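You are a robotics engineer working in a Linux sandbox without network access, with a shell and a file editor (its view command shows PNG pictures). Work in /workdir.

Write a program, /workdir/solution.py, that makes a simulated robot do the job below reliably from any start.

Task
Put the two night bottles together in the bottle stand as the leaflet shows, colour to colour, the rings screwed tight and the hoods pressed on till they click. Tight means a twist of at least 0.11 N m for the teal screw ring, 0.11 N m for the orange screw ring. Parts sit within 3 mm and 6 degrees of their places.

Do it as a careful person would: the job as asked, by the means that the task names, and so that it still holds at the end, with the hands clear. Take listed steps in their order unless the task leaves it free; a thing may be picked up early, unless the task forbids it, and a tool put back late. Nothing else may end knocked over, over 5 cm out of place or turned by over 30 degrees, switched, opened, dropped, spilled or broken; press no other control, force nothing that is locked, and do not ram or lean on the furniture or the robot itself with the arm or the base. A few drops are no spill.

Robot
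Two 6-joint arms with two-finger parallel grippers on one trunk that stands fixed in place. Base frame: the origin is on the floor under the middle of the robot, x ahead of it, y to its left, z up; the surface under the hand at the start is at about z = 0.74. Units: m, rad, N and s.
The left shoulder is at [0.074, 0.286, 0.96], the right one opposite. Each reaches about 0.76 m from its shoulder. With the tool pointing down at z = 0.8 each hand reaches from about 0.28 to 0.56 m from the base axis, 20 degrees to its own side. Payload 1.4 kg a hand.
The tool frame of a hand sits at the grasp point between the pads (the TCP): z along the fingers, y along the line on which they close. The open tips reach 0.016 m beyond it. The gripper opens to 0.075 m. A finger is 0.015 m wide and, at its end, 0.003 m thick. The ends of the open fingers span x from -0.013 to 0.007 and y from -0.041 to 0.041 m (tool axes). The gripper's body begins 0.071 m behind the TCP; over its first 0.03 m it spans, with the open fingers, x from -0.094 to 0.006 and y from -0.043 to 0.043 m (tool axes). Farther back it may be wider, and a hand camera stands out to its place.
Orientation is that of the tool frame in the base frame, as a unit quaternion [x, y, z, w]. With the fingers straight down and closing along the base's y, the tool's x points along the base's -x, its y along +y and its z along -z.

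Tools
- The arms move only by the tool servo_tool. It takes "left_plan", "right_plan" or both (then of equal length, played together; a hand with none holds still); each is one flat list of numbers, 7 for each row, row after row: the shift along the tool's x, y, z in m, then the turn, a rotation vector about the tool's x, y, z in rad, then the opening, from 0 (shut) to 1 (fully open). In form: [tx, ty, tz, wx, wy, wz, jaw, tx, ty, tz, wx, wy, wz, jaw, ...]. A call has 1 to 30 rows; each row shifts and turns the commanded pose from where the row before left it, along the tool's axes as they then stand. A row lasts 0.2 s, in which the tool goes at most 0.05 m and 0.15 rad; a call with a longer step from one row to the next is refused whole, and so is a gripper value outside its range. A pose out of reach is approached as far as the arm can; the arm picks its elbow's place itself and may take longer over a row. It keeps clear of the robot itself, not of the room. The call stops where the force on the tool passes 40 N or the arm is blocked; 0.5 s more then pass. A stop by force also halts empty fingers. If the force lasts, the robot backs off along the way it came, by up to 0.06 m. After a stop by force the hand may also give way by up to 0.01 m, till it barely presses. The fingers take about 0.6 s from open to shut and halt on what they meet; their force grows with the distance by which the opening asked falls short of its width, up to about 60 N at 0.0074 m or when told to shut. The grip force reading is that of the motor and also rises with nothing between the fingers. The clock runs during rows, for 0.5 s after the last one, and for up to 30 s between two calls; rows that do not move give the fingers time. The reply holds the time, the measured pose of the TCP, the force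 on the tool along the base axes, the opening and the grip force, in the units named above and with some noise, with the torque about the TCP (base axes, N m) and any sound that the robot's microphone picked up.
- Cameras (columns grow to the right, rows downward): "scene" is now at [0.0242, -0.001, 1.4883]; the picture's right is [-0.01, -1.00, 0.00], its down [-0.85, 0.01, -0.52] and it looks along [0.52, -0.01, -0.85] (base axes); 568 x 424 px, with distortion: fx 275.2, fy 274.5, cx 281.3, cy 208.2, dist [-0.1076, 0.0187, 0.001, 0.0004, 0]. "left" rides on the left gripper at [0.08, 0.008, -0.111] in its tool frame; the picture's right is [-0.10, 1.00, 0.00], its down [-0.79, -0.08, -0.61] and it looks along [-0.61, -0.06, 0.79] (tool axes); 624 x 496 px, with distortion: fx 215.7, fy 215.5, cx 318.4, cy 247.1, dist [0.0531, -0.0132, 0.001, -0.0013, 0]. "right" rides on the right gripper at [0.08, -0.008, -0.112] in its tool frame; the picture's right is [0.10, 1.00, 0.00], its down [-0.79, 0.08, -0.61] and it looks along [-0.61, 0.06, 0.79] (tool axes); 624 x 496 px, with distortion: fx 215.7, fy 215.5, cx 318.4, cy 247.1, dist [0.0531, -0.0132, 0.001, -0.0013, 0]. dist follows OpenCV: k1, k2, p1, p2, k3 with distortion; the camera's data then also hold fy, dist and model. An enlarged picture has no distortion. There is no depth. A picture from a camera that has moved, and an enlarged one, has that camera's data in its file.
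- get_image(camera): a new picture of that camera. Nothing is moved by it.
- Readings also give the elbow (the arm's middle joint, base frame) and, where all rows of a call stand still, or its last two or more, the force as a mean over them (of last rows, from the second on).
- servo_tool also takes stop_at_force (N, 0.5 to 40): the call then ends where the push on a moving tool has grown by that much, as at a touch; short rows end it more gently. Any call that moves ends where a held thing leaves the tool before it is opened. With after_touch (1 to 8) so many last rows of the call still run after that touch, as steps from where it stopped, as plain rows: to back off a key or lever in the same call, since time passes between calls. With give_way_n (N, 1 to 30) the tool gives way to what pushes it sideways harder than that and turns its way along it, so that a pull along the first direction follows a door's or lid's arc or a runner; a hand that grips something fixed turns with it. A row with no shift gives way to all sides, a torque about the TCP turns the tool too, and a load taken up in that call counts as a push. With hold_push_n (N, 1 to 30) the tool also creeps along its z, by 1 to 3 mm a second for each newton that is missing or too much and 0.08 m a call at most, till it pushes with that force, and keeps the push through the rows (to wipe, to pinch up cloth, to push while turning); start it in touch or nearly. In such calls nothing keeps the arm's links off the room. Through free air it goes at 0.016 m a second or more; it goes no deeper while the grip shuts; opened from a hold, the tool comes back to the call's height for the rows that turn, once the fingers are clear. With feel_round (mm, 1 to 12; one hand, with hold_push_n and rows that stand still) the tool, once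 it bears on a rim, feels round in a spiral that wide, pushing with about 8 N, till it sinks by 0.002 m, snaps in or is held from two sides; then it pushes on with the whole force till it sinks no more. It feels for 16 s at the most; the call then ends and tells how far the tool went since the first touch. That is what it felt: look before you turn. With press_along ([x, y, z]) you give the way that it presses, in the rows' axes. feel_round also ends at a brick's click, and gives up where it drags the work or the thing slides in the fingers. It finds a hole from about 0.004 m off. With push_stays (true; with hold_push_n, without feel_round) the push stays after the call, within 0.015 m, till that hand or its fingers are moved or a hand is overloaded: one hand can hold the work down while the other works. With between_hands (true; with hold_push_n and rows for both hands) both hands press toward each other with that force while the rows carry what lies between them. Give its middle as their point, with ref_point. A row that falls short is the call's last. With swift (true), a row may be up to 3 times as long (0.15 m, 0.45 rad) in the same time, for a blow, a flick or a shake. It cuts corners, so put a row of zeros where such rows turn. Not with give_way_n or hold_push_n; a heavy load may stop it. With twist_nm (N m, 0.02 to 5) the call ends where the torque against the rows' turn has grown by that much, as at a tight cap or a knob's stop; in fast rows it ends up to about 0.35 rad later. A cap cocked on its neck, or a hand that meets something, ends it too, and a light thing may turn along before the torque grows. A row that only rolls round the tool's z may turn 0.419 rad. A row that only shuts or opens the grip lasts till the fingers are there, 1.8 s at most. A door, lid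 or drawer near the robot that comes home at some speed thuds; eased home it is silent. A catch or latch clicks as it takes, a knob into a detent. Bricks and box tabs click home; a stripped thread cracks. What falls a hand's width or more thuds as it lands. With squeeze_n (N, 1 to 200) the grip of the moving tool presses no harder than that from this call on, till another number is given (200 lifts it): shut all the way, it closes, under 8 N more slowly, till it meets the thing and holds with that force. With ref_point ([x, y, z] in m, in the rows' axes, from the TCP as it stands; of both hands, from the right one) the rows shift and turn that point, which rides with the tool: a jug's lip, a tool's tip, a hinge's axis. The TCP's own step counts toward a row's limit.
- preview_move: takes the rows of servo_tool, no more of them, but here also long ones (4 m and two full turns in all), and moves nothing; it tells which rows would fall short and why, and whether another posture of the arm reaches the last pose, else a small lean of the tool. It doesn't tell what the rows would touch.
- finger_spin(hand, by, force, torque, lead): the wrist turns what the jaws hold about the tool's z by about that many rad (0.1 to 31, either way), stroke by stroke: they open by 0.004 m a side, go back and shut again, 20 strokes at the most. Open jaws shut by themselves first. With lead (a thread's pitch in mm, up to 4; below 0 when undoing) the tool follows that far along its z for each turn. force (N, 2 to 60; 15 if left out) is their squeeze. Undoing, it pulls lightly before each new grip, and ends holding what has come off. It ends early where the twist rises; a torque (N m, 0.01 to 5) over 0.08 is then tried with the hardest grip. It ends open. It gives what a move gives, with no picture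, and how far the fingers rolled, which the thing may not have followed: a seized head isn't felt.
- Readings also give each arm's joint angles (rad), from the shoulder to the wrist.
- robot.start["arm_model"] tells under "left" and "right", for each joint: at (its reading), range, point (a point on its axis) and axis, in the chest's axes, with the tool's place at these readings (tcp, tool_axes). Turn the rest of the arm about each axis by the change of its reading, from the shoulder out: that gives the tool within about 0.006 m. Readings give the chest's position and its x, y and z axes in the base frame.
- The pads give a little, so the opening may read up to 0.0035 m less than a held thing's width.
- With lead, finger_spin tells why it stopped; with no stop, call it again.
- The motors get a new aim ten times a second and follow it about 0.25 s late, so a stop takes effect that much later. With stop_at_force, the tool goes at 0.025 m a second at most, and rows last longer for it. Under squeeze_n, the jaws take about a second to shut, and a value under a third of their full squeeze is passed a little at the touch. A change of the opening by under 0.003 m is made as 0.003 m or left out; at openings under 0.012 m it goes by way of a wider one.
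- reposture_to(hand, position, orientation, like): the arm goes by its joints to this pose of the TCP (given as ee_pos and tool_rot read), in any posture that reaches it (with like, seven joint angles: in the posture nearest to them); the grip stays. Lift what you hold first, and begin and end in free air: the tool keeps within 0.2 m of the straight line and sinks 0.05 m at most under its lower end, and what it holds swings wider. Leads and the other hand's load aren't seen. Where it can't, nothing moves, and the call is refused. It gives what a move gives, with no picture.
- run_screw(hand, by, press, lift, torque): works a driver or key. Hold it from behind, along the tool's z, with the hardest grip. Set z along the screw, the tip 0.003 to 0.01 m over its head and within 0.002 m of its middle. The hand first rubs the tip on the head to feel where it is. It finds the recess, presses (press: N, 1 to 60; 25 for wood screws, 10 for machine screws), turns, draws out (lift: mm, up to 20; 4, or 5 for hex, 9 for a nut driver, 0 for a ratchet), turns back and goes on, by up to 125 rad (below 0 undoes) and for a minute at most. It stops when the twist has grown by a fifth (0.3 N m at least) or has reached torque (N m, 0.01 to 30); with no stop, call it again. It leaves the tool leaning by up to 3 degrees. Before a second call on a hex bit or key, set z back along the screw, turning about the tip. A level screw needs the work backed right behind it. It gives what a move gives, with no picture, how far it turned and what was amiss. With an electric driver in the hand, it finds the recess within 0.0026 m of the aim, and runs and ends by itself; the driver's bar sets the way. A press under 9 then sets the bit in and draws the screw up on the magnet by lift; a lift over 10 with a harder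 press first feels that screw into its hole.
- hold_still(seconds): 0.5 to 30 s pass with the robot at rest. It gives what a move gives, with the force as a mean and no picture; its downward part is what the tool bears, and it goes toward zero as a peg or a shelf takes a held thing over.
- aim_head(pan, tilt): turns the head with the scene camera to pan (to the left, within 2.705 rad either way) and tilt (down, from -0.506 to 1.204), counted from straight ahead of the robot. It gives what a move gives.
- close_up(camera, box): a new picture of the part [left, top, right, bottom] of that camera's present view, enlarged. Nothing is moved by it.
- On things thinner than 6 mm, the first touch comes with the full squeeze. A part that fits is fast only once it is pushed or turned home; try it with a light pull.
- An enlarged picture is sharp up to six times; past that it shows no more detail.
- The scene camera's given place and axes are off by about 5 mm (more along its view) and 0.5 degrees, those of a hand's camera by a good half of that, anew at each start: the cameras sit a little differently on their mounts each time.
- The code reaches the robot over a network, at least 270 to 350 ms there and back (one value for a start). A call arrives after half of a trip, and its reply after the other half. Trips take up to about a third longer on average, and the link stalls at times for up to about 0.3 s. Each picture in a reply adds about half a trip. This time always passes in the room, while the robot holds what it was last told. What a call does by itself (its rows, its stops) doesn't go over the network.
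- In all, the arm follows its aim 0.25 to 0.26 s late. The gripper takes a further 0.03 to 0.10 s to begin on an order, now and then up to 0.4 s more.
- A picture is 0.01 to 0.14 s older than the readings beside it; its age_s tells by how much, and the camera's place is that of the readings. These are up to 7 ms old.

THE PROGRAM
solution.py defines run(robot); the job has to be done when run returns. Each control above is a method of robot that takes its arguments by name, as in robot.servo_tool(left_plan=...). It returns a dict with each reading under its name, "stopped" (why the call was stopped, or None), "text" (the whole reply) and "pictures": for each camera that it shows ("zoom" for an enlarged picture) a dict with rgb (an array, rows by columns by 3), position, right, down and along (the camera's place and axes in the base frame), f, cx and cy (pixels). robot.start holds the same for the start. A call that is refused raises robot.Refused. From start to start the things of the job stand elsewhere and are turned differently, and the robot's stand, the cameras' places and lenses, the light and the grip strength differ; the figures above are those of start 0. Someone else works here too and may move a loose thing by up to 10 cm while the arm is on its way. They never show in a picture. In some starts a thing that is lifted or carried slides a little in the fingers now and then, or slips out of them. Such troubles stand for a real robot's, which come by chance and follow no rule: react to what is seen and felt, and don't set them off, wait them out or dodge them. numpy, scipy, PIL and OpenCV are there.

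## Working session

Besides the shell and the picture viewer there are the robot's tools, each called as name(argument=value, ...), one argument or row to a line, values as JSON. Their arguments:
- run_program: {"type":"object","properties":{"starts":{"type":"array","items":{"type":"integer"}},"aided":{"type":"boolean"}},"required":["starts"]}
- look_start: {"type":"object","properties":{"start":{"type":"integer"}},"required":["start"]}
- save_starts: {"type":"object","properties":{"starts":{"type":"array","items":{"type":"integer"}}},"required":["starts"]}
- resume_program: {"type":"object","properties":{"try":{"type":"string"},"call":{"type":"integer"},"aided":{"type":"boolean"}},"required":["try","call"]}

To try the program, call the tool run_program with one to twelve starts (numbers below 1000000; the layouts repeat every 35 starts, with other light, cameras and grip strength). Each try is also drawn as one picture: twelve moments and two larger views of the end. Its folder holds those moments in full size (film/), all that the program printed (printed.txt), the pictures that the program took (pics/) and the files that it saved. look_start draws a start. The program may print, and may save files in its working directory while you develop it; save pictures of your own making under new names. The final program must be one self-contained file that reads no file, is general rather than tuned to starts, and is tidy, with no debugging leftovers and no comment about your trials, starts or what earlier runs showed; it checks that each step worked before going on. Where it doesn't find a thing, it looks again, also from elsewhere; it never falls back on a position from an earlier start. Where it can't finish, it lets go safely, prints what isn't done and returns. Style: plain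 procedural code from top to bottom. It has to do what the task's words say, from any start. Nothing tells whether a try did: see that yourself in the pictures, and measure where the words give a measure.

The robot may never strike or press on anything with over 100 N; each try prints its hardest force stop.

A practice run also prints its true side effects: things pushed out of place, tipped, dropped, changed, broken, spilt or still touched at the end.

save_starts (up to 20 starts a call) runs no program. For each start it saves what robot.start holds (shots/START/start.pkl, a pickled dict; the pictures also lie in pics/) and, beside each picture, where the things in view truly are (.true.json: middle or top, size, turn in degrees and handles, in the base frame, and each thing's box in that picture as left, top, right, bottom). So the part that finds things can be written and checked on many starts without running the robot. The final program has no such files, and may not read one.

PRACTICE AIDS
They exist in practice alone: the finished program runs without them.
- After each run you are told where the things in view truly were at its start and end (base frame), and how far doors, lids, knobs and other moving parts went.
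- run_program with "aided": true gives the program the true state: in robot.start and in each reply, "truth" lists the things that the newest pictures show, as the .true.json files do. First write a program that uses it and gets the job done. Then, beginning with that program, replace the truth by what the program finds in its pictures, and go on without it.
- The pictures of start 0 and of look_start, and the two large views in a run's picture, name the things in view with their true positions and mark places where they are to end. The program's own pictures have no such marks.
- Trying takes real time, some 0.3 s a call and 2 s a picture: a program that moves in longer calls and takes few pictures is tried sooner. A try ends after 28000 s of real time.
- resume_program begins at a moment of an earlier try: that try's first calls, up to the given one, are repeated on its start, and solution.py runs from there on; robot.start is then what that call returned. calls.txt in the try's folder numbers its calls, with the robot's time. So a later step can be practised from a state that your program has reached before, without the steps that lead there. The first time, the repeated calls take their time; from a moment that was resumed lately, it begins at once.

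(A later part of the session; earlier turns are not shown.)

```bash
cd /workdir; grep -h -o "TEXT.*" runs/02[0-9]*/log.txt runs/030*/log.txt | grep -i "out of reach" | sed 's/[0-9]\.[0-9]*/N/g; s/row [0-9]*/row R/g' | cut -c1-200 | sort | uniq -c | sort -rn | head -20; echo; grep -c "reposture_to" runs/030*/calls.txt; grep -h -i "refus" runs/030*/calls.txt runs/027*/calls.txt | cut -c1-250 | head -20; echo; for f in runs/030*/log.txt runs/027*/log.txt; do awk -v f=$f '/ travel /{s=$0; sub(/.*miss \[/,"",s); sub(/\].*/,"",s); split(s,a,", "); if (a[1]^2+a[2]^2+a[3]^2>225) print f, substr($0,1,110)}' $f; done
```

```text
     22 TEXT right hand out of reach, approached as far as the arm can: row R (row R: joint 4 at its end (1 is at the shoulder); short by N m and N rad)
     10 TEXT left hand out of reach, approached as far as the arm can: row R (row R: joint 4 at its end (1 is at the shoulder); short by N m and N rad)
      4 TEXT left hand out of reach, approached as far as the arm can: row R (row R: the arm would meet the other arm; short by N m and N rad)
      2 TEXT right hand out of reach, approached as far as the arm can: row R (row R: the arm would meet the robot's body; short by N m and N rad)
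      2 TEXT left hand out of reach, approached as far as the arm can: row R (row R: the arm would meet the robot's body; short by N m and N rad)
      1 TEXT right hand out of reach, approached as far as the arm can: row R (row R: the arm would meet the robot's body; short by N m and N rad) the right forearm leant on something, up to 85 N hardest pres
      1 TEXT right hand out of reach, approached as far as the arm can: row R (row R: the arm would meet the other arm; short by N m and N rad)
      1 TEXT right hand out of reach, approached as far as the arm can: row R (row R: the arm is stretched; short by N m and N rad)
      1 TEXT left hand out of reach, approached as far as the arm can: row R (row R: the arm can't take that pose from this posture; short by N m and N rad)

runs/030_start10/calls.txt:8
runs/030_start13/calls.txt:2
runs/030_start14/calls.txt:4
runs/030_start15/calls.txt:2
runs/030_start18/calls.txt:2
runs/030_start20/calls.txt:2
runs/030_start21/calls.txt:5
runs/030_start24/calls.txt:2
runs/030_start25/calls.txt:2
runs/030_start27/calls.txt:3
runs/030_start30/calls.txt:2
runs/030_start8/calls.txt:3

runs/030_start10/log.txt #76  travel left [18.4, 119.3, 940.0] miss [-216.5, -77.1, -35.1] F [2.9, -2.6, 1.2] T [-0.03, 0.12, -0.03] o 
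runs/030_start10/log.txt #172  travel left [24.1, 128.2, 940.0] miss [-228.6, -101.5, -44.0] F [2.7, -1.7, 0.6] T [0.0, 0.08, -0.05] o 
runs/030_start10/log.txt #472  travel left [24.5, 128.3, 940.0] miss [-229.9, -98.4, -46.1] F [3.3, -1.7, 2.3] T [-0.06, 0.09, -0.03] o
runs/030_start10/log.txt #531  travel right [250.0, -500.0, 1000.0] miss [-7.4, 7.3, 67.5] F [-1.9, 2.1, -0.3] T [0.03, 0.02, -0.02] o 
runs/030_start10/log.txt #535  travel right [435.3, -157.5, 940.0] miss [-3.7, 5.4, 39.0] F [0.0, 0.2, 0.8] T [-0.07, 0.05, -0.03] o 0.
runs/030_start10/log.txt #602  travel right [250.0, -500.0, 1000.0] miss [-8.6, 10.0, 69.2] F [3.1, -2.6, 0.2] T [0.01, -0.06, 0.04] o 
runs/030_start10/log.txt #630  travel right [250.0, -500.0, 1000.0] miss [-6.6, 9.0, 68.6] F [0.9, -1.5, -1.3] T [0.02, -0.04, 0.04] o 
runs/030_start10/log.txt #633  travel right [287.8, -213.9, 940.0] miss [-2.5, 6.2, 37.3] F [2.3, -1.9, 0.5] T [-0.07, 0.09, -0.04] o 0
runs/030_start10/log.txt #676  travel right [440.0, -308.4, 874.9] miss [0.2, -4.3, 55.9] F [-4.5, -0.2, 0.6] T [0.01, -0.05, 0.09] o 0
runs/030_start10/log.txt #695  travel left [24.8, 122.4, 940.0] miss [-223.4, -96.8, -43.0] F [2.5, -1.4, 1.4] T [-0.06, 0.08, 0.02] o 
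runs/030_start10/log.txt #724  travel right [250.0, -500.0, 1000.0] miss [-25.9, -565.9, 67.2] F [-1.4, 1.9, 39.3] T [-0.75, -3.6, 0.18
runs/030_start14/log.txt #37  travel right [12.0, -97.8, 940.0] miss [-72.8, 2.5, -12.1] F [12.2, 2.7, 0.7] T [-0.01, -0.06, 0.01] o 0.
runs/030_start15/log.txt #692  travel left [374.6, 265.1, 940.0] miss [12.0, -4.5, 10.0] F [3.4, 1.6, 0.5] T [0.01, 0.1, 0.02] o 0.075/
runs/030_start21/log.txt #501  travel right [18.7, -127.7, 940.0] miss [-63.3, -6.8, -9.0] F [0.9, 1.4, 1.6] T [-0.07, 0.06, 0.02] o 0.
runs/030_start21/log.txt #645  travel left [-10.0, 38.3, 940.0] miss [-78.5, -8.0, -32.9] F [1.2, -0.4, 2.1] T [0.08, 0.06, -0.03] o 0.
runs/030_start21/log.txt #731  travel right [15.6, -125.5, 940.0] miss [-67.4, -4.9, -9.6] F [-1.2, 1.3, 1.3] T [-0.08, 0.03, 0.04] o 0
runs/030_start25/log.txt #729  travel right [250.0, -500.0, 1000.0] miss [7.0, -6.8, -15.1] F [-1.5, 2.4, -1.7] T [0.03, 0.03, -0.04] o
runs/030_start8/log.txt #384  travel left [49.4, 10.6, 940.0] miss [-37.1, -7.2, 1.4] F [-1.0, -2.0, 0.4] T [0.08, 0.09, -0.07] o 0.07
runs/027_start22/log.txt #260  travel left [250.0, 500.0, 1000.0] miss [124.9, 364.2, 10.0] F [-1.2, 1.9, -1.8] T [-0.08, 0.05, 0.01] o
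runs/027_start3/log.txt #334  travel left [250.0, 500.0, 1000.0] miss [22.5, 37.1, -24.2] F [3.5, 1.5, 1.6] T [0.05, 0.0, 0.05] o 0.04
runs/027_start3/log.txt #703  travel left [250.0, 500.0, 1000.0] miss [9.2, 53.9, -28.6] F [3.1, 1.3, 3.3] T [0.05, -0.01, 0.04] o 0.0
runs/027_start7/log.txt #697  travel left [391.3, -102.3, 874.9] miss [8.8, -6.3, 52.5] F [4.0, -5.4, -0.8] T [0.03, 0.01, -0.02] o 0.
runs/027_start7/log.txt #714  travel left [409.0, 93.8, 939.1] miss [4.7, -1.3, 40.6] F [4.7, -3.0, 1.0] T [-0.05, 0.05, -0.08] o 0.05
runs/027_start7/log.txt #754  travel left [250.0, 500.0, 1000.0] miss [-8.1, 5.3, -33.0] F [-1.7, -1.7, -0.5] T [-0.03, 0.01, 0.04] o 
```

```bash
cd /workdir; cut -c1-250 runs/030_start10/log.txt | sed -n '/^#4[4-9][0-9] /,/^#531 /p' | sed -n '/seat orange ring/,$p' | head -40; grep -A22 '^#49[6-9] \|^#50[0-2] ' runs/030_start10/texts.txt | grep '^#\|right_ee\|right_joint\|right_ft_f\|allow\|left_ee\|left_joint' | cut -c1-200; echo; grep -H "leant" runs/0*/log.txt | cut -c1-400
```

```text
#469 seat orange ring cost 0.3
#470  travel right [268.7, 41.3, 930.9] miss [-0.9, 2.6, 2.4] F [3.0, 5.3, 0.7] T [-0.06, 0.01, -0.02] o 0.0502/12.9
#471  check right otea:0.67/0 ttea:0.49/8 trin:0.59/0 obot:0.72/5 tbot:0.84/0 osoc:0.58/4 tsoc:0.68/0 tsle:0.69/5 osle:0.69/3 missing []
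#472   TEXT left hand out of reach, approached as far as the arm can: row 12 (row 12: the arm would meet the other arm; short by 0.005 m and 0.0 rad)
#472  travel left [24.5, 128.3, 940.0] miss [-229.9, -98.4, -46.1] F [3.3, -1.7, 2.3] T [-0.06, 0.09, -0.03] o 0.0747/0.0
#473  check left otea:0.79/1 otub:0.80/0 obot:0.85/1 osoc:0.67/0 tbot:0.94/4 tsoc:0.71/0 thoo:0.65/4 missing []
#473  watch True
#475  look True orange ring osoc:0.87/4 obot:0.71/2 otub:0.77/1 otea:0.72/2 orin:1.00/0 | obot:0.43/3 otub:0.63/1 otea:0.44/1 orin:0.19/3! x [8.6, 0.1, 25.1] [-0.0, -1.2] true [272, 46, 910] t2 est-true [-4.4, -9.6, -1.9]
#495   appr 49.0 False miss [1.1, 0.4, -1.9] rot 0.5 F [-0.8, -1.4, 0.2] T [0.0, 0.06, 0.01] o 0.0502/11.8
#500   appr 23.0 True miss [0.3, -1.2, 1.1] rot 0.3 F [0.5, 0.7, 1.6] T [0.0, 0.04, 0.03] o 0.0502/12.0
#502  look True orange ring osoc:0.86/4 obot:0.71/3 | osoc:0.88/4 obot:0.69/4 otea:0.57/1 orin:0.68/0 x [4.6, -0.0, 23.1] [0.2, 0.8] true [273, 52, 880] t2 est-true [-4.4, -7.1, -2.8]
#504   appr 12.0 True miss [0.3, 0.0, -0.3] rot 0.4 F [2.1, 4.6, -0.1] T [-0.04, 0.02, 0.0] o 0.0502/13.0
#524   appr 0 False miss [0.2, -1.2, -4.0] rot 0.3 F [-0.3, -0.7, 0.3] T [-0.07, 0.02, 0.0] o 0.0502/12.6
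#526  look True orange ring osoc:0.87/3 obot:0.75/3 | osoc:0.87/0 obot:0.67/4 otea:0.62/2 orin:0.76/0 x [4.5, -0.0, 23.2] [0.2, 0.9] true [273, 50, 862] t1 est-true [-4.6, -6.6, -2.9]
#526   unload from [268.2, 43.5, 874.3] F [-0.3, -0.7, 0.3] T [-0.07, 0.02, 0.0] o 0.0502/12.6
#526   unloaded [268.2, 43.5, 874.3] F [-0.3, -0.7, 0.3] T [-0.07, 0.02, 0.0] o 0.0502/12.6
#527   jaws 63.3 F [0.3, 1.1, 0.7] T [-0.05, 0.0, -0.01] o 0.0632/0.0
#528   rise F [-0.3, 0.5, -2.2] T [0.03, -0.05, -0.06] o 0.0632/0.0
#530  look True orange ring osoc:0.88/2 obot:0.72/3 orin:0.79/1 | osoc:0.90/2 obot:0.67/6 otea:0.51/2 orin:0.64/1 x [0.1, 0.1, 95.6] [-0.1, 0.2] true [273, 49, 857] t0 est-true [-4.7, -7.5, -1.1]
#530 CHECKPOINT next orange ring t 1096.5 cpu 64
#530 strokes orange ring left [ 10.  50. 150.]
#531  travel right [250.0, -500.0, 1000.0] miss [-7.4, 7.3, 67.5] F [-1.9, 2.1, -0.3] T [0.03, 0.02, -0.02] o 0.0632/0.1
#496 servo_tool {'right_plan': (7, [0.0005, 0.0008, 0.0093, 0.0054, 0.0034, -0.0002], 0.0)}
left_ee_pos: [0.2579, 0.2341, 0.9882]
left_joint angles: [0.449, -0.052, 0.0, 1.859, 1.375, 1.806, 0.295]
right_ee_pos: [0.2714, 0.0549, 0.9286]
right_ft_force: [0.4, 0.4, 1.5]
right_joint angles: [1.042, 0.552, 0.0, 1.307, 1.089, 1.6, 0.035]
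right joints allow a turn about the tool's z of: [2.094, -2.094]
#497 servo_tool {'right_plan': (7, [0.0006, 0.0006, 0.0088, 0.0053, 0.0036, -0.0001], 0.0)}
left_ee_pos: [0.2579, 0.2341, 0.9882]
left_joint angles: [0.449, -0.052, 0.0, 1.859, 1.375, 1.806, 0.295]
right_ee_pos: [0.2718, 0.0555, 0.9249]
right_ft_force: [-0.8, -0.9, 1.5]
right_joint angles: [1.042, 0.553, 0.0, 1.319, 1.075, 1.6, 0.035]
right joints allow a turn about the tool's z of: [2.094, -2.094]
#498 servo_tool {'right_plan': (7, [0.0014, 0.0011, 0.0113, 0.0043, 0.0053, -0.0002], 0.0)}
left_ee_pos: [0.2579, 0.2341, 0.9882]
left_joint angles: [0.449, -0.052, 0.0, 1.859, 1.375, 1.806, 0.295]
right_ee_pos: [0.2714, 0.0567, 0.9135]
right_ft_force: [0.5, -1.6, 1.6]
right_joint angles: [1.047, 0.565, 0.0, 1.346, 1.04, 1.606, 0.035]
right joints allow a turn about the tool's z of: [2.094, -2.094]
#499 servo_tool {'right_plan': (7, [0.0018, 0.0004, 0.0116, -0.0001, 0.004, 0.0035], 0.0)}
left_ee_pos: [0.2579, 0.2341, 0.9882]
left_joint angles: [0.449, -0.052, 0.0, 1.859, 1.375, 1.806, 0.295]
right_ee_pos: [0.272, 0.057, 0.9036]
right_ft_force: [-0.8, 0.0, 2.3]
right_joint angles: [1.045, 0.581, 0.0, 1.36, 1.019, 1.606, 0.035]
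right joints allow a turn about the tool's z of: [2.094, 0.0]
#500 servo_tool {'right_plan': (5, [0.001, -0.0008, 0.002, -0.0006, -0.0046, 0.0037], 0.0)}
left_ee_pos: [0.2579, 0.2341, 0.9882]
left_joint angles: [0.449, -0.052, 0.0, 1.859, 1.375, 1.806, 0.295]
right_ee_pos: [0.2724, 0.0567, 0.9005]
right_ft_force: [1.0, 0.7, 1.4]
right_joint angles: [1.045, 0.583, 0.0, 1.372, 1.007, 1.609, 0.037]
right joints allow a turn about the tool's z of: [2.094, 0.0]
#501 close_up {'camera': 'left', 'box': [39, 142, 236, 298]}
#502 close_up {'camera': 'right', 'box': [218, 128, 416, 286]}
#503 servo_tool {'right_plan': (6, [0.0032, -0.0007, 0.0029, -0.0062, -0.0247, 0.0053], 0.0)}
left_ee_pos: [0.2579, 0.2341, 0.9882]
left_joint angles: [0.449, -0.052, 0.0, 1.859, 1.375, 1.806, 0.295]
right_ee_pos: [0.2711, 0.0529, 0.894]
right_ft_force: [2.9, 6.1, -0.2]
right_joint angles: [1.042, 0.553, 0.0, 1.443, 0.946, 1.607, 0.037]

runs/030_start14/log.txt:#37   TEXT right hand out of reach, approached as far as the arm can: row 25 (row 25: the arm would meet the robot's body; short by 0.012 m and 0.035 rad) the right forearm leant on something, up to 85 N hardest press of base, trunk or arm so far: 84 N stops so far: 1 st
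runs/030_start14/log.txt:#41   TEXT the right forearm leant on something, up to 18 N hardest press of base, trunk or arm so far: 84 N stops so far: 1
runs/030_start14/log.txt:#42   TEXT the right forearm leant on something, up to 12 N hardest press of base, trunk or arm so far: 84 N stops so far: 1
runs/030_start14/log.txt:#43   TEXT the right forearm leant on something, up to 12 N hardest press of base, trunk or arm so far: 84 N stops so far: 1
runs/030_start14/log.txt:#44   TEXT the right forearm leant on something, up to 12 N hardest press of base, trunk or arm so far: 84 N stops so far: 1
runs/030_start14/log.txt:#45   TEXT the right forearm leant on something, up to 12 N hardest press of base, trunk or arm so far: 84 N stops so far: 1
runs/030_start14/log.txt:#46   TEXT the right forearm leant on something, up to 12 N hardest press of base, trunk or arm so far: 84 N stops so far: 1
runs/030_start14/log.txt:#47   TEXT the right forearm leant on something, up to 12 N hardest press of base, trunk or arm so far: 84 N stops so far: 1
runs/030_start14/log.txt:#50   TEXT the right forearm leant on something, up to 12 N hardest press of base, trunk or arm so far: 84 N stops so far: 1
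runs/030_start14/log.txt:#51   TEXT the right forearm leant on something, up to 12 N hardest press of base, trunk or arm so far: 84 N stops so far: 1
runs/030_start14/log.txt:#52   TEXT the right forearm leant on something, up to 12 N hardest press of base, trunk or arm so far: 84 N stops so far: 1
runs/030_start14/log.txt:#53   TEXT the right forearm leant on something, up to 12 N hardest press of base, trunk or arm so far: 84 N stops so far: 1
runs/030_start14/log.txt:#54   TEXT the right forearm leant on something, up to 12 N hardest press of base, trunk or arm so far: 84 N stops so far: 1
runs/030_start14/log.txt:#55   TEXT the right forearm leant on something, up to 12 N hardest press of base, trunk or arm so far: 84 N stops so far: 1
runs/030_start14/log.txt:#56   TEXT the right forearm leant on something, up to 12 N hardest press of base, trunk or arm so far: 84 N stops so far: 1
runs/030_start14/log.txt:#57   TEXT the right forearm leant on something, up to 12 N hardest press of base, trunk or arm so far: 84 N stops so far: 1
runs/030_start14/log.txt:#58   TEXT the right forearm leant on something, up to 12 N hardest press of base, trunk or arm so far: 84 N stops so far: 1
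runs/030_start14/log.txt:#61   TEXT the right forearm leant on something, up to 12 N hardest press of base, trunk or arm so far: 84 N stops so far: 1
runs/030_start14/log.txt:#62   TEXT the right forearm leant on something, up to 12 N hardest press of base, trunk or arm so far: 84 N stops so far: 1
runs/030_start14/log.txt:#65   TEXT the right forearm leant on something, up to 12 N hardest press of base, trunk or arm so far: 84 N stops so far: 1
runs/030_start14/log.txt:#66   TEXT the right forearm leant on something, up to 12 N hardest press of base, trunk or arm so far: 84 N stops so far: 1
```

```bash
cd /workdir; grep -A24 '^#37 \|^#422 ' runs/030_start14/texts.txt | grep '^#\|_ee\|_rot\|_joint\|elbow\|leant\|reach\|stop' | cut -c1-260; cut -c1-220 runs/030_start14/log.txt | grep -B12 -A8 '^#422 PRINT'; for r in 030_start21:501 030_start21:645 030_start8:384; do grep -A24 "^#${r#*:} " runs/${r%:*}/texts.txt | grep '^#\|_ee\|_joint\|reach' | cut -c1-200; done
```

```text
#37 servo_tool {'right_plan': (30, [0.1466, 0.4884, -0.0991, -0.0804, -0.683, -0.3586], 1.0)}
left_ee_pos: [0.2957, 0.0665, 0.9274]
left_tool_rot: [0.546, 0.804, -0.145, 0.189]
left_joint angles: [0.716, 0.017, 0.0, 2.039, 0.663, 1.332, -0.426]
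left_elbow: [0.0791, 0.2841, 1.2241]
right_ee_pos: [0.0848, -0.1003, 0.9521]
right_tool_rot: [-0.203, 0.948, -0.047, 0.241]
right_joint angles: [1.66, -0.194, 0.0, 2.115, 1.258, 2.066, 1.246]
right_elbow: [0.063, -0.3308, 1.2191]
right hand out of reach, approached as far as the arm can: row 25 (row 25: the arm would meet the robot's body; short by 0.012 m and 0.035 rad)
the right forearm leant on something, up to 85 N
#422 servo_tool {'right_plan': (7, [0.0123, 0.0036, 0.0092, -0.0003, 0.0199, 0.0097], 0.9640000000000001)}
left_ee_pos: [0.2576, 0.5003, 0.9998]
left_tool_rot: [-0.003, 1.0, -0.015, 0.011]
left_joint angles: [-0.714, 0.166, 0.0, 1.564, 1.417, 1.532, -0.707]
left_elbow: [0.1081, 0.3411, 1.2201]
right_ee_pos: [0.6888, -0.3308, 0.8401]
right_tool_rot: [0.029, 0.951, -0.001, 0.307]
right_joint angles: [-0.052, 1.302, 0.0, 0.387, 0.829, 1.562, 0.012]
right_elbow: [0.3339, -0.3139, 1.0298]
#416  look True teal ring tsoc:0.83/4 tbot:0.59/6 ttea:0.58/0 trin:0.87/2 | tsoc:0.94/0 tbot:0.72/4 ttea:0.54/6 trin:0.70/3 x [0.5, -0.2, 90.0] [-0.1, 0.2] true [300, 61, 852] t0 est-true [-0.5, 2.9, -1.3]
#417   TEXT hardest press of base, trunk or arm so far: 84 N stops so far: 1
#417   rise F [0.4, -0.2, -2.2] T [0.02, -0.03, 0.11] o 0.075/0.1
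#417 CHECKPOINT next orange ring t 890.1 cpu 55
#417 pick orange ring right ring lean 43 az 0 cost 2.2 open 72.3
#418   TEXT hardest press of base, trunk or arm so far: 84 N stops so far: 1
#419   TEXT hardest press of base, trunk or arm so far: 84 N stops so far: 1
#419  travel left [250.0, 500.0, 1000.0] miss [-1.2, -1.1, 2.5] F [0.3, 0.8, -1.7] T [0.01, -0.02, -0.04] o 0.075/0.0
#420   TEXT hardest press of base, trunk or arm so far: 84 N stops so far: 1
#420  travel right [702.7, -321.8, 874.1] miss [-2.5, 2.1, -6.3] F [-1.8, 0.1, 1.1] T [-0.01, -0.03, 0.05] o 0.0707/0.1
#421  check right orin:0.71/5 missing []
#422   TEXT hardest press of base, trunk or arm so far: 84 N stops so far: 2 stopped in row 7 (right hand): the arm was blocked; the commanded pose is now the measured one
#422 PRINT the right hand stopped in row 7 (right hand): the arm was blocked; the commanded pose is now the measured one
#423   TEXT hardest press of base, trunk or arm so far: 84 N stops so far: 2
#424   TEXT hardest press of base, trunk or arm so far: 84 N stops so far: 2
#424 CHECKPOINT next orange ring t 909.0 cpu 55
#425   TEXT hardest press of base, trunk or arm so far: 84 N stops so far: 2
#426   TEXT hardest press of base, trunk or arm so far: 84 N stops so far: 2
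#426  travel right [250.0, -500.0, 1000.0] miss [-1.6, -2.7, 2.9] F [0.9, 0.2, -1.0] T [-0.01, -0.06, -0.04] o 0.0707/0.0
#430  check scene ttea:0.79/0 trin:0.68/1 otea:0.85/0 tbot:0.93/1 otub:0.86/1 obot:0.68/0 tsoc:0.66/2 osoc:0.67/0 osle:0.79/1 thoo:0.64/1 missing []
#430  check scene ttea:0.81/0 trin:0.67/0 otea:0.72/0 tbot:0.95/1 otub:0.90/2 obot:0.71/1 tsoc:0.68/2 osoc:0.69/0 osle:0.86/2 tsle:0.85/4 ohoo:0.74/2 thoo:0.64/1 orin:0.77/1 missing []
#501 servo_tool {'right_plan': (30, [0.2033, 0.4763, -0.1185, -0.2968, -0.6253, -0.3326], 1.0)}
left_ee_pos: [0.3102, 0.0394, 0.9309]
left_joint angles: [0.815, 0.368, 0.0, 1.567, 1.042, 1.562, -0.101]
right_ee_pos: [0.0689, -0.0964, 0.957]
right_joint angles: [1.745, -0.274, 0.0, 2.152, 1.23, 2.084, 1.36]
right hand out of reach, approached as far as the arm can: row 26 (row 26: the arm would meet the robot's body; short by 0.013 m and 0.035 rad)
#502 get_image {'camera': 'right'}
#645 servo_tool {'left_plan': (30, [0.1562, -0.5394, -0.1478, 0.0206, -0.6453, 0.1917], 1.0)}
left_ee_pos: [0.0731, 0.0446, 0.9777]
left_joint angles: [1.686, 0.017, 0.0, 1.822, 1.363, 2.072, 1.337]
left hand out of reach, approached as far as the arm can: row 27 (row 27: the arm would meet the robot's body; short by 0.024 m and 0.052 rad)
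right_ee_pos: [0.3052, -0.0685, 0.9159]
right_joint angles: [0.813, 0.227, 0.0, 1.812, 1.023, 1.429, -1.381]
#646 get_image {'camera': 'left'}
#384 servo_tool {'left_plan': (30, [0.1236, -0.5652, -0.108, 0.1413, -0.5746, 0.2129], 1.0)}
left_ee_pos: [0.074, 0.0039, 0.944]
left_joint angles: [1.689, 0.028, 0.0, 1.948, 1.052, 2.112, 1.321]
left hand out of reach, approached as far as the arm can: row 25 (row 25: the arm would meet the robot's body; short by 0.017 m and 0.035 rad)
right_ee_pos: [0.3615, -0.1026, 0.9109]
right_joint angles: [0.613, 0.354, 0.0, 1.662, 1.098, 1.382, -1.452]
#385 get_image {'camera': 'left'}
```

View /workdir/runs/030_start14/film.png

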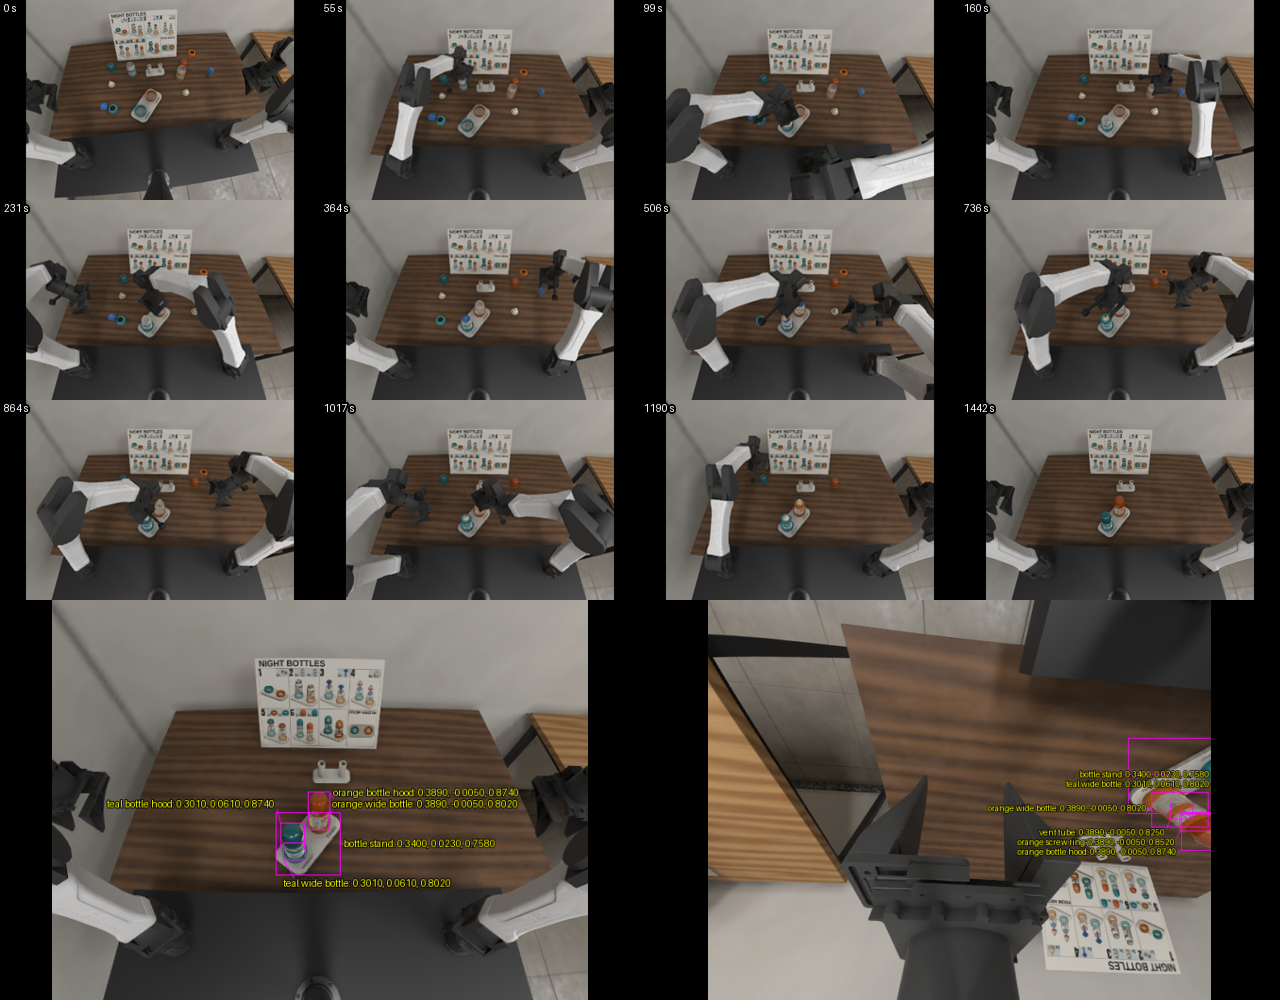

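```bash
cd /workdir; cut -c1-230 runs/027_start7/log.txt | sed -n '/^#67[0-9] /,/^#697 /p' | grep -v check | head -40; sed -n '673,698p' runs/027_start7/calls.txt; echo; cut -c1-230 runs/030_start25/log.txt | tail -12;  cut -c1-230 runs/030_start15/log.txt | grep -B3 -A6 '^#692  travel'
```

```text
#670   TEXT stops so far: 1, the hardest at 40 N
#671   TEXT stops so far: 1, the hardest at 40 N
#671  travel left [391.0, -101.7, 874.9] miss [0.4, 0.9, -2.0] F [-4.6, 6.3, -1.0] T [-0.08, -0.06, -0.07] o 0.0745/0.0
#673   TEXT stops so far: 2, the hardest at 40 N stopped in row 5 (left hand): the force on the tool passed its limit at 40 N (the readings are from after the stop); the commanded pose is now the measured one
#673 PRINT the left hand stopped in row 5 (left hand): the force on the tool passed its limit at 40 N (the readings are from after the stop); the commanded pose is now the measured one
#674   TEXT stops so far: 2, the hardest at 40 N
#675   TEXT stops so far: 2, the hardest at 40 N
#675 CHECKPOINT next orange hood t 1381.7 cpu 84
#676   TEXT stops so far: 2, the hardest at 40 N
#677   TEXT stops so far: 2, the hardest at 40 N
#678   TEXT stops so far: 2, the hardest at 40 N
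#678  travel left [250.0, 500.0, 1000.0] miss [1.4, 0.6, -1.0] F [-2.5, -3.1, -2.2] T [0.02, 0.02, 0.04] o 0.0745/0.1
#682  search scene missing []
#682 pick orange hood left hood lean 10 az 310 cost 0.6 open 75.0
#683   TEXT stops so far: 2, the hardest at 40 N
#684   TEXT stops so far: 2, the hardest at 40 N
#684  travel left [391.2, -102.1, 874.9] miss [-1.8, 2.3, 2.3] F [-3.8, 4.8, -0.5] T [-0.12, -0.06, -0.03] o 0.0745/0.2
#686   TEXT stops so far: 3, the hardest at 40 N stopped in row 2 (left hand): the force on the tool passed its limit at 40 N (the readings are from after the stop); the commanded pose is now the measured one
#686 PRINT the left hand stopped in row 2 (left hand): the force on the tool passed its limit at 40 N (the readings are from after the stop); the commanded pose is now the measured one
#687   TEXT stops so far: 3, the hardest at 40 N
#688   TEXT stops so far: 3, the hardest at 40 N
#688 CHECKPOINT next orange hood t 1406.5 cpu 86
#689   TEXT stops so far: 3, the hardest at 40 N
#690   TEXT stops so far: 3, the hardest at 40 N
#691   TEXT stops so far: 3, the hardest at 40 N
#691  travel left [250.0, 500.0, 1000.0] miss [3.1, 1.6, -1.5] F [0.1, -0.8, 1.9] T [-0.01, 0.07, 0.07] o 0.0745/0.1
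#695  search scene missing []
#695 pick orange hood left hood lean 10 az 310 cost 0.6 open 75.0
#696   TEXT stops so far: 3, the hardest at 40 N
#697   TEXT stops so far: 3, the hardest at 40 N
673 1378.9 s servo_tool
674 1380.3 s servo_tool
675 1381.7 s servo_tool
676 1382.8 s reposture_to
677 1389.6 s servo_tool
678 1390.8 s servo_tool
679 1391.1 s get_image
680 1391.7 s close_up
681 1392.1 s close_up
682 1392.5 s close_up
683 1400.9 s servo_tool
684 1401.9 s servo_tool
685 1402.2 s get_image
686 1403.6 s servo_tool
687 1405.0 s servo_tool
688 1406.5 s servo_tool
689 1407.5 s reposture_to
690 1414.3 s servo_tool
691 1415.7 s servo_tool
692 1416.0 s get_image
693 1416.6 s close_up
694 1417.0 s close_up
695 1417.5 s close_up
696 1425.7 s servo_tool
697 1428.5 s servo_tool
698 1428.8 s get_image

#720   pressed [350.6, 175.9, 871.2] F [-0.7, -0.7, 18.6] T [-0.13, 0.17, -0.01] o 0.0548/42.6 1
#720   unload from [350.6, 175.9, 871.2] F [-0.7, -0.7, 18.6] T [-0.13, 0.17, -0.01] o 0.0548/42.6
#721   bear -18 [351.7, 179.7, 877.0] F [-0.0, -0.0, 4.1] T [-0.11, 0.05, -0.05] o 0.0548/42.5
#722   bear -2 [351.3, 180.7, 877.5] F [-2.9, -4.0, 0.8] T [-0.06, 0.02, 0.04] o 0.0548/42.6
#722   unloaded [351.3, 180.7, 877.5] F [-2.9, -4.0, 0.8] T [-0.06, 0.02, 0.04] o 0.0548/42.6
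#723   jaws 69.0 F [0.7, 0.9, 0.7] T [-0.07, 0.01, 0.01] o 0.0688/0.1
#724   rise F [0.1, 0.2, -2.7] T [0.04, -0.05, -0.02] o 0.0688/0.0
#726  look True orange hood osoc:0.95/2 obot:0.59/5 orin:0.51/1 ohoo:0.58/2 | obot:0.69/3 orin:0.55/1 ohoo:0.49/3 x [0.3, -0.1, 93.9] [0.1, -0.8] true [360, 183, 874] t0 est-true [-8.9, 1.8, -0.5]
#727  travel left [250.0, 500.0, 1000.0] miss [1.6, -1.8, 3.1] F [-0.6, -0.1, -2.0] T [-0.02, -0.04, -0.03] o 0.075/0.0
#729  travel right [250.0, -500.0, 1000.0] miss [7.0, -6.8, -15.1] F [-1.5, 2.4, -1.7] T [0.03, 0.03, -0.04] o 0.0688/0.0
#729 PRINT Both bottles are put together.
#729 END t 1535.4 cpu 92
#689 seat orange hood cost 1.1
#690  travel right [505.7, 41.2, 937.9] miss [0.2, 3.0, 9.7] F [4.1, 3.7, 1.3] T [-0.01, 0.04, -0.03] o 0.051/14.7
#691  check right otea:0.74/0 orin:0.41/2! obot:0.89/7 thoo:0.68/0 osoc:0.76/2 trin:0.43/2! tbot:0.95/1 tsle:0.60/0 tsoc:0.64/3 missing []
#692  travel left [374.6, 265.1, 940.0] miss [12.0, -4.5, 10.0] F [3.4, 1.6, 0.5] T [0.01, 0.1, 0.02] o 0.075/0.0
#693  check left thoo:0.76/3 trin:0.53/1 tbot:0.67/2 tsoc:0.75/1 otea:0.93/0 orin:0.49/1 obot:0.70/0 osle:0.66/1 osoc:0.67/0 missing []
#693  watch True
#695  look True orange hood osoc:0.76/6 obot:0.40/5 otea:0.35/1 orin:0.70/2 ohoo:0.78/2 | otea:0.34/0 orin:0.63/19 ohoo:0.60/2 x [15.5, 0.0, 26.8] [-0.0, -0.2] true [512, 36, 925] t1 est-true [-8.6, 2.3, -0.4]
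#698   appr 49.0 True miss [-0.2, -0.3, 1.4] rot 0.2 F [2.6, 2.1, 1.5] T [-0.05, 0.08, -0.04] o 0.051/14.6
#701   appr 27.0 True miss [-0.5, 0.2, 1.4] rot 0.1 F [5.2, 4.4, 0.9] T [-0.04, 0.05, -0.01] o 0.0555/18.9
#703  look True orange hood osoc:0.78/4 obot:0.48/6 orin:0.70/2 ohoo:0.76/2 | orin:0.61/0 ohoo:0.59/1 x [15.2, 0.0, 27.0] [-0.1, -0.2] true [517, 41, 901] t0 est-true [-8.1, 1.7, -1.0]
```

```bash
cd /workdir; for r in 18:134 21:185 27:143; do s=${r%:*}; n=${r#*:}; echo "== $s"; cut -c1-230 runs/030_start$s/log.txt | grep -B22 -A26 "^#$n PRINT" | grep -v 'check scene'; done
```

```text
== 18
#99  look True orange bottle osoc:0.94/1 obot:0.63/1 | osoc:0.92/1 obot:0.57/0 x [27.7, -0.0, 61.1] [0.1, -1.4] true [335, -32, 838] t0 est-true [7.7, 5.5, 1.1]
#102   appr 26.0 True miss [-0.5, 0.6, -0.1] rot 0.2 F [-0.8, -1.1, 1.6] T [-0.04, 0.02, -0.01] o 0.0507/23.6
#108   appr 0 False miss [-0.1, 0.7, -0.4] rot 0.2 F [-3.6, -2.8, 8.2] T [-0.05, 0.05, -0.02] o 0.0507/24.3
#110  look True orange bottle osoc:0.87/6 obot:0.58/0 | osoc:0.90/0 obot:0.63/1 x [28.4, -0.0, 60.9] [0.1, -1.0] true [335, -31, 802] t0 est-true [7.9, 5.5, 0.7]
#110   unload from [340.9, -26.9, 819.8] F [-3.6, -2.8, 8.2] T [-0.05, 0.05, -0.02] o 0.0507/24.3
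#111   unloaded [341.2, -25.9, 820.9] F [-2.2, -1.9, 1.3] T [0.0, 0.0, -0.01] o 0.0507/24.0
#112   jaws 68.0 F [-0.3, -0.1, 0.2] T [-0.04, 0.0, 0.01] o 0.0676/0.0
#113   rise F [0.2, -0.1, -2.6] T [0.04, -0.04, 0.0] o 0.0676/0.0
#115  look True orange bottle osoc:0.87/1 obot:0.54/1 | osoc:0.96/1 obot:0.55/0 x [-0.1, 0.8, 12.1] [1.0, 0.6] true [334, -31, 802] t0 est-true [8.3, 7.1, 0.3]
#115 CHECKPOINT next teal tube t 214.4 cpu 18
#115 pick teal tube right tube lean 36 az 0 cost 1.9 open 56.0
#116  travel left [250.0, 500.0, 1000.0] miss [-1.3, 1.6, 3.8] F [-2.7, -2.7, -2.3] T [-0.04, -0.07, -0.02] o 0.0749/0.0
#117  travel right [657.0, -254.3, 878.0] miss [0.6, -2.0, 0.1] F [2.2, 0.2, 0.8] T [-0.02, 0.08, 0.0] o 0.0557/0.2
#118  check right ttub:0.79/1 missing []
#119   appr 0 True miss [2.1, -0.5, 1.4] rot 0.8 F [-2.2, 0.3, -0.8] T [-0.03, 0.02, -0.05] o 0.0557/0.1
#120  look True teal tube ttub:0.76/0 x  [-0.4, -0.2] true [657, -262, 779] t0 est-true [7.1, 5.3, 0.4]
#123   appr 22.0 True miss [-0.1, 0.3, 0.1] rot 0.2 F [1.9, 0.4, 1.3] T [-0.01, 0.04, -0.04] o 0.0557/0.1
#124  look True teal tube ttub:0.75/0 x  [-0.3, -0.2] true [657, -262, 779] t0 est-true [7.2, 5.2, 0.4]
#128   appr 8.0 True miss [-0.9, -0.2, -0.2] rot 0.2 F [-4.2, -0.4, 1.5] T [-0.01, 0.02, 0.02] o 0.0557/0.1
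#129  look True teal tube ttub:0.78/0 x  [-0.3, -0.2] true [657, -262, 779] t0 est-true [7.2, 5.3, 0.4]
#133   appr 0 True miss [1.1, 0.4, 2.6] rot 0.1 F [2.5, 0.3, 0.2] T [0.01, 0.04, 0.05] o 0.0557/0.0
#134   jaws 0 F [0.2, -0.1, 0.1] T [0.02, 0.06, 0.03] o 0.0/15.8
#134 PRINT the jaws did not close on the teal tube as they should
#135   unload from [657.3, -256.7, 825.6] F [0.2, -0.1, -0.1] T [0.01, 0.02, 0.02] o 0.0/15.3
#135   unloaded [657.3, -256.7, 825.6] F [0.2, -0.1, -0.1] T [0.01, 0.02, 0.02] o 0.0/15.3
#137   jaws 14.0 F [0.1, 0.2, -0.0] T [0.04, 0.04, 0.04] o 0.0141/0.0
#138 CHECKPOINT next teal tube t 264.9 cpu 19
#139  travel right [250.0, -500.0, 1000.0] miss [-5.2, 0.9, -0.3] F [2.0, -0.9, 0.3] T [-0.04, -0.01, -0.02] o 0.0141/0.0
#143   found teal tube [675.1, -258.8, 753.1] tilt 76 true [670, -267, 754] t76 est-true [5.1, 8.2, -0.9]
#143  search scene missing []
#144 pick orange tube right tube lean 10 az 20 cost 0.5 open 56.0
#145  travel right [357.0, -161.2, 878.1] miss [-3.4, -0.4, -1.5] F [-0.6, -0.4, 1.4] T [0.01, 0.03, 0.01] o 0.0559/0.0
#146  check right otub:0.78/1 obot:0.87/1 osoc:0.79/2 ohoo:0.76/1 ttea:0.79/7 tbot:0.86/3 tsoc:0.85/0 orin:0.72/1 tsle:0.75/0 ttub:0.74/0 trin:0.69/0 thoo:0.39/1 missing []
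#147   appr 0 True miss [0.1, -0.7, 1.3] rot 0.1 F [2.6, 1.4, 0.8] T [0.01, 0.06, 0.05] o 0.0559/0.0
#148  look True orange tube otub:0.63/0 x  [-0.0, -0.3] true [350, -168, 779] t0 est-true [8.3, 7.3, 0.2]
#150   appr 22.0 True miss [0.7, 0.3, -0.6] rot 0.3 F [-0.6, 0.0, 1.8] T [0.05, 0.08, 0.05] o 0.0559/0.1
#151  look True orange tube otub:0.69/0 x  [-0.1, -0.3] true [350, -168, 779] t0 est-true [8.3, 7.3, 0.0]
#155   appr 8.0 True miss [-0.8, 0.2, -0.3] rot 0.2 F [0.8, 0.1, 1.3] T [-0.01, 0.06, 0.01] o 0.0559/0.1
#156  look True orange tube otub:0.70/0 x  [-0.1, -0.3] true [350, -168, 779] t0 est-true [8.3, 7.4, -0.0]
#159   appr 0 True miss [0.6, 0.2, 0.1] rot 0.2 F [-0.1, -0.7, 1.6] T [-0.03, 0.01, -0.02] o 0.0559/0.0
#160   jaws 0 F [-1.4, -0.7, 1.4] T [-0.04, 0.04, -0.05] o 0.0217/9.0
#161   rise F [0.5, -0.3, -2.1] T [-0.02, -0.07, 0.05] o 0.0217/8.9
#161 seat orange tube cost 0.3
#162  travel right [340.4, -26.3, 955.0] miss [-0.6, 1.2, -2.6] F [-0.1, 0.3, 1.2] T [0.0, 0.03, -0.05] o 0.0217/9.4
#163  check right obot:0.72/0 osoc:0.69/3 tbot:1.00/0 ohoo:0.72/0 tsoc:0.67/0 tsle:0.73/1 osle:0.82/0 orin:0.74/1 otea:0.91/0 trin:0.77/0 ttub:0.77/0 missing []
== 21
#154   rise F [0.5, -0.4, -2.1] T [-0.02, -0.01, -0.06] o 0.0208/14.5
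#158   appr 9.0 True miss [0.2, -0.5, 0.3] rot 0.2 F [-1.9, 1.7, 0.9] T [0.08, 0.02, -0.01] o 0.0208/13.8
#161   appr 0 True miss [0.8, -0.3, 0.8] rot 0.3 F [-0.4, 0.8, 1.8] T [0.07, 0.0, 0.04] o 0.0208/14.0
#163  look True teal tube tsoc:0.10/1! tbot:0.63/1 ttub:0.73/1 | tsoc:0.88/1 tbot:0.58/3 ttub:0.46/0 x [15.9, -0.4, 84.3] [-0.0, 0.5] true [310, 38, 826] t1 est-true [-6.8, -0.5, -1.0]
#163   unload from [303.4, 37.6, 871.3] F [-0.4, 0.8, 1.8] T [0.07, 0.0, 0.04] o 0.0208/14.0
#163   unloaded [303.4, 37.6, 871.3] F [-0.4, 0.8, 1.8] T [0.07, 0.0, 0.04] o 0.0208/14.0
#164   jaws 35.4 F [-1.5, 2.0, 0.7] T [0.02, 0.03, -0.05] o 0.0348/0.0
#165   rise F [-0.3, -0.8, -1.9] T [-0.01, -0.07, 0.05] o 0.0348/0.0
#167  look True teal tube tsoc:0.09/1! tbot:0.61/0 ttub:0.77/0 | tsoc:0.89/2 tbot:0.64/3 ttub:0.54/1 x [0.7, 1.2, 32.7] [0.6, -0.8] true [310, 38, 825] t0 est-true [-6.0, 0.0, -0.7]
#167 CHECKPOINT next orange tube t 334.4 cpu 26
#167 pick orange tube left tube lean 28 az 340 cost 1.3 open 56.0
#169  travel right [250.0, -500.0, 1000.0] miss [3.4, -0.2, 2.3] F [-2.9, 2.3, -2.4] T [-0.01, 0.06, -0.03] o 0.075/0.0
#170  travel left [552.4, 142.3, 878.4] miss [1.1, -3.8, 1.7] F [-6.5, 2.2, -0.4] T [0.06, 0.05, 0.01] o 0.056/0.1
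#171  check left osle:0.78/1 otub:0.77/4 tsle:0.67/2 thoo:0.48/2 ttea:0.78/4 ohoo:0.60/10 missing []
#173   appr 0 True miss [0.3, 1.5, 1.3] rot 0.4 F [0.8, 0.0, 0.8] T [0.02, 0.06, -0.07] o 0.056/0.0
#174  look True orange tube otub:0.72/0 x  [0.0, 0.1] true [567, 144, 779] t0 est-true [-8.9, -4.1, 0.1]
#176   appr 22.0 True miss [0.5, -0.3, 1.2] rot 0.6 F [-0.2, -0.3, 1.5] T [0.07, 0.06, 0.03] o 0.056/0.0
#177  look True orange tube otub:0.76/0 x  [0.1, 0.1] true [567, 144, 779] t0 est-true [-8.7, -4.0, 0.0]
#180   appr 8.0 True miss [0.7, 0.1, 0.7] rot 0.1 F [1.1, -0.7, 1.5] T [0.03, 0.02, 0.07] o 0.056/0.0
#181  look True orange tube otub:0.75/0 x  [0.1, 0.1] true [567, 144, 779] t0 est-true [-8.6, -4.0, -0.0]
#184   appr 0 True miss [0.3, -0.4, 0.8] rot 0.2 F [-3.2, 0.6, 1.1] T [0.04, 0.06, 0.0] o 0.056/0.1
#185   jaws 0 F [-1.1, 0.2, 0.2] T [0.0, 0.04, 0.0] o 0.0/43.0
#185 PRINT the jaws did not close on the orange tube as they should
#185   unload from [554.9, 141.2, 825.2] F [-1.1, 0.2, 0.2] T [0.0, 0.04, 0.0] o 0.0/43.0
#185   unloaded [554.9, 141.2, 825.2] F [-1.1, 0.2, 0.2] T [0.0, 0.04, 0.0] o 0.0/43.0
#187   jaws 14.0 F [-3.9, 1.0, -0.1] T [-0.03, -0.03, 0.0] o 0.014/0.0
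#189 CHECKPOINT next orange tube t 385.6 cpu 27
#190  travel left [250.0, 500.0, 1000.0] miss [-3.8, -1.2, -1.8] F [2.5, 2.0, 0.8] T [-0.03, -0.06, 0.04] o 0.014/0.0
#194  search scene missing []
#194 pick orange tube left tube lean 28 az 340 cost 1.3 open 56.0
#195  travel left [554.3, 141.5, 878.0] miss [-0.5, -1.2, -0.2] F [-4.6, 1.0, 0.0] T [0.07, 0.04, -0.04] o 0.0556/0.0
#196  check left osle:0.75/2 otub:0.25/3! tsle:0.52/2 thoo:0.46/4 ttea:0.77/1 ohoo:0.59/3 missing ['orange tube']
#196 PRINT no longer in the same place: orange tube
#198 CHECKPOINT next orange tube t 403.0 cpu 28
#199  travel left [250.0, 500.0, 1000.0] miss [-4.8, 1.7, -1.6] F [3.2, 2.3, 1.8] T [-0.01, -0.03, 0.05] o 0.0556/0.1
#203   found orange tube [574.9, 143.0, 752.9] tilt 76 true [585, 146, 754] t76 est-true [-10.1, -3.0, -1.1]
#203  search scene missing []
#204 pick orange tube left tube's stem lean 100 az 350 cost 4.3 open 33.6
#205  travel left [563.0, 146.4, 876.4] miss [-0.4, 1.4, -1.0] F [-6.5, 1.8, -0.8] T [-0.02, 0.04, -0.08] o 0.0348/0.1
#206  check left osle:0.77/2 tsle:0.56/4 otea:0.84/1 otub:0.76/0 thoo:0.58/0 ttea:0.75/5 ohoo:0.66/4 missing []
#212   appr 0 True miss [0.3, -0.2, 0.9] rot 0.2 F [-0.7, 0.3, 2.0] T [0.03, 0.07, 0.02] o 0.0348/0.0
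#213  look True orange tube otub:0.79/0 x  [-0.9, 1.2] true [585, 146, 754] t76 est-true [-9.5, -3.9, -2.6]
== 27
#114   appr 0 True miss [-0.0, -1.0, -0.6] rot 0.1 F [-0.4, -0.5, 1.7] T [0.03, 0.08, 0.03] o 0.0522/21.4
#116  look True orange bottle osoc:0.38/1! obot:0.54/2 | osoc:0.93/1 obot:0.66/0 x [0.5, -0.1, 68.7] [0.2, -0.3] true [312, -94, 803] t1 est-true [-0.9, 6.1, 2.5]
#116   unload from [311.5, -86.7, 824.2] F [-0.4, -0.5, 1.7] T [0.03, 0.08, 0.03] o 0.0522/21.4
#116   unloaded [311.5, -86.7, 824.2] F [-0.4, -0.5, 1.7] T [0.03, 0.08, 0.03] o 0.0522/21.4
#117   jaws 68.0 F [1.5, 1.6, 0.5] T [-0.02, 0.09, 0.05] o 0.0683/0.2
#118   rise F [0.6, -0.0, -2.0] T [0.05, 0.01, 0.04] o 0.0683/0.0
#120  look True orange bottle osoc:0.45/0! obot:0.65/1 | osoc:0.95/1 obot:0.79/1 x [0.9, -0.3, 12.4] [0.0, 0.1] true [312, -95, 802] t0 est-true [-1.1, 6.5, 0.4]
#120 CHECKPOINT next teal tube t 237.0 cpu 19
#120 pick teal tube right tube lean 28 az 70 cost 1.3 open 56.0
#121  travel left [250.0, 500.0, 1000.0] miss [1.8, 2.4, 2.2] F [-2.6, -2.9, -1.9] T [0.02, 0.08, 0.03] o 0.0749/0.0
#122  travel right [513.6, -29.4, 878.4] miss [-0.0, 2.7, 0.3] F [-0.6, -0.2, 1.2] T [-0.05, 0.08, -0.04] o 0.056/0.0
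#123  check right tbot:0.76/2 osle:0.76/5 tsoc:0.73/1 ttub:0.72/0 otea:0.70/1 ttea:0.81/1 otub:0.86/1 trin:0.60/0 thoo:0.59/9 missing []
#124   appr 0 True miss [1.0, 0.9, -0.8] rot 0.4 F [-1.3, -0.9, 1.3] T [-0.04, -0.01, -0.01] o 0.056/0.2
#125  look True teal tube ttub:0.71/0 x  [0.3, -0.1] true [518, -29, 779] t0 est-true [-3.1, 5.0, 0.2]
#128   appr 22.0 True miss [-1.4, -1.7, 0.4] rot 0.5 F [-5.7, -2.7, -0.3] T [0.03, -0.06, 0.0] o 0.056/0.0
#129  look True teal tube ttub:0.70/0 x  [0.3, -0.2] true [518, -29, 779] t0 est-true [-3.1, 5.1, 0.1]
#133   appr 8.0 True miss [-0.4, -0.8, -0.6] rot 0.4 F [-0.4, -0.3, 2.3] T [-0.03, 0.06, 0.04] o 0.056/0.0
#134  look True teal tube ttub:0.71/0 x  [0.3, -0.2] true [518, -29, 779] t0 est-true [-3.0, 5.1, 0.1]
#136   appr 0 True miss [2.4, 0.6, -0.5] rot 0.6 F [2.2, 0.9, 0.5] T [0.0, 0.09, 0.01] o 0.056/0.1
#137   rise F [1.7, 1.0, -2.2] T [0.09, -0.04, -0.02] o 0.056/0.1
#142   appr 0 True miss [0.3, -0.2, 0.1] rot 0.1 F [0.0, -0.3, 1.7] T [-0.07, 0.03, -0.05] o 0.056/0.0
#143   jaws 0 F [-2.5, -1.2, 0.1] T [0.01, -0.02, -0.07] o 0.0/0.1
#143 PRINT the jaws did not close on the teal tube as they should
#144   unload from [515.0, -26.7, 827.6] F [-4.9, -2.1, -0.2] T [-0.05, -0.01, -0.03] o 0.0/0.0
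#144   unloaded [515.0, -26.7, 827.6] F [-4.9, -2.1, -0.2] T [-0.05, -0.01, -0.03] o 0.0/0.0
#146   jaws 14.0 F [1.2, 0.7, 0.5] T [0.01, 0.02, -0.04] o 0.014/0.0
#147 CHECKPOINT next teal tube t 297.8 cpu 21
#148  travel right [250.0, -500.0, 1000.0] miss [0.1, -0.8, 2.4] F [2.5, -2.5, 1.2] T [-0.01, -0.07, -0.02] o 0.014/0.0
#152   found teal tube [463.5, -6.6, 753.5] tilt 75 true [465, -10, 754] t76 est-true [-1.5, 3.4, -0.5]
#152  search scene missing []
#153 pick orange tube left tube lean 0 az 50 cost 1.1 open 56.0
#154  travel left [430.3, 193.0, 877.4] miss [2.5, 0.5, 1.5] F [-5.3, 0.7, -0.1] T [0.04, 0.03, -0.04] o 0.056/0.0
#155  check left otub:0.72/2 ttea:0.82/1 trin:0.74/0 ttub:0.75/0 thoo:0.61/3 missing []
#156   appr 0 True miss [-1.2, -2.9, 0.3] rot 0.8 F [-5.4, 1.5, -0.1] T [0.05, -0.03, -0.06] o 0.056/0.1
#157  look True orange tube otub:0.55/0 x  [0.8, 0.5] true [431, 191, 779] t0 est-true [0.1, -0.1, 0.4]
#159   appr 22.0 True miss [-0.5, 1.5, -0.6] rot 0.5 F [-0.6, 0.8, 1.6] T [-0.02, 0.01, -0.01] o 0.056/0.2
#160  look True orange tube otub:0.59/0 x  [1.0, 0.5] true [431, 191, 779] t0 est-true [0.1, 0.0, 0.4]
#163   appr 8.0 True miss [-0.9, 0.0, -0.4] rot 0.3 F [-0.4, 0.2, 2.1] T [-0.02, 0.01, 0.0] o 0.056/0.0
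#164  look True orange tube otub:0.59/0 x  [1.1, 0.6] true [431, 191, 779] t0 est-true [0.2, 0.1, 0.3]
#167   appr 0 True miss [0.2, -0.1, 0.7] rot 0.3 F [0.2, 0.4, 1.0] T [-0.04, 0.03, 0.03] o 0.056/0.0
#168   jaws 0 F [-0.7, 0.1, 1.3] T [0.0, -0.03, 0.0] o 0.021/11.4
#169   rise F [0.6, 0.2, -1.6] T [-0.06, -0.05, 0.04] o 0.021/11.8
#169 seat orange tube cost 0.6
#171  travel left [308.3, -90.3, 953.6] miss [-0.6, 3.5, 0.9] F [-2.0, 2.9, -0.6] T [-0.01, 0.03, 0.05] o 0.021/11.9
#172  check left tbot:0.96/5 obot:0.80/9 tsoc:0.44/0! osoc:0.63/7 ohoo:0.63/4 missing []
```

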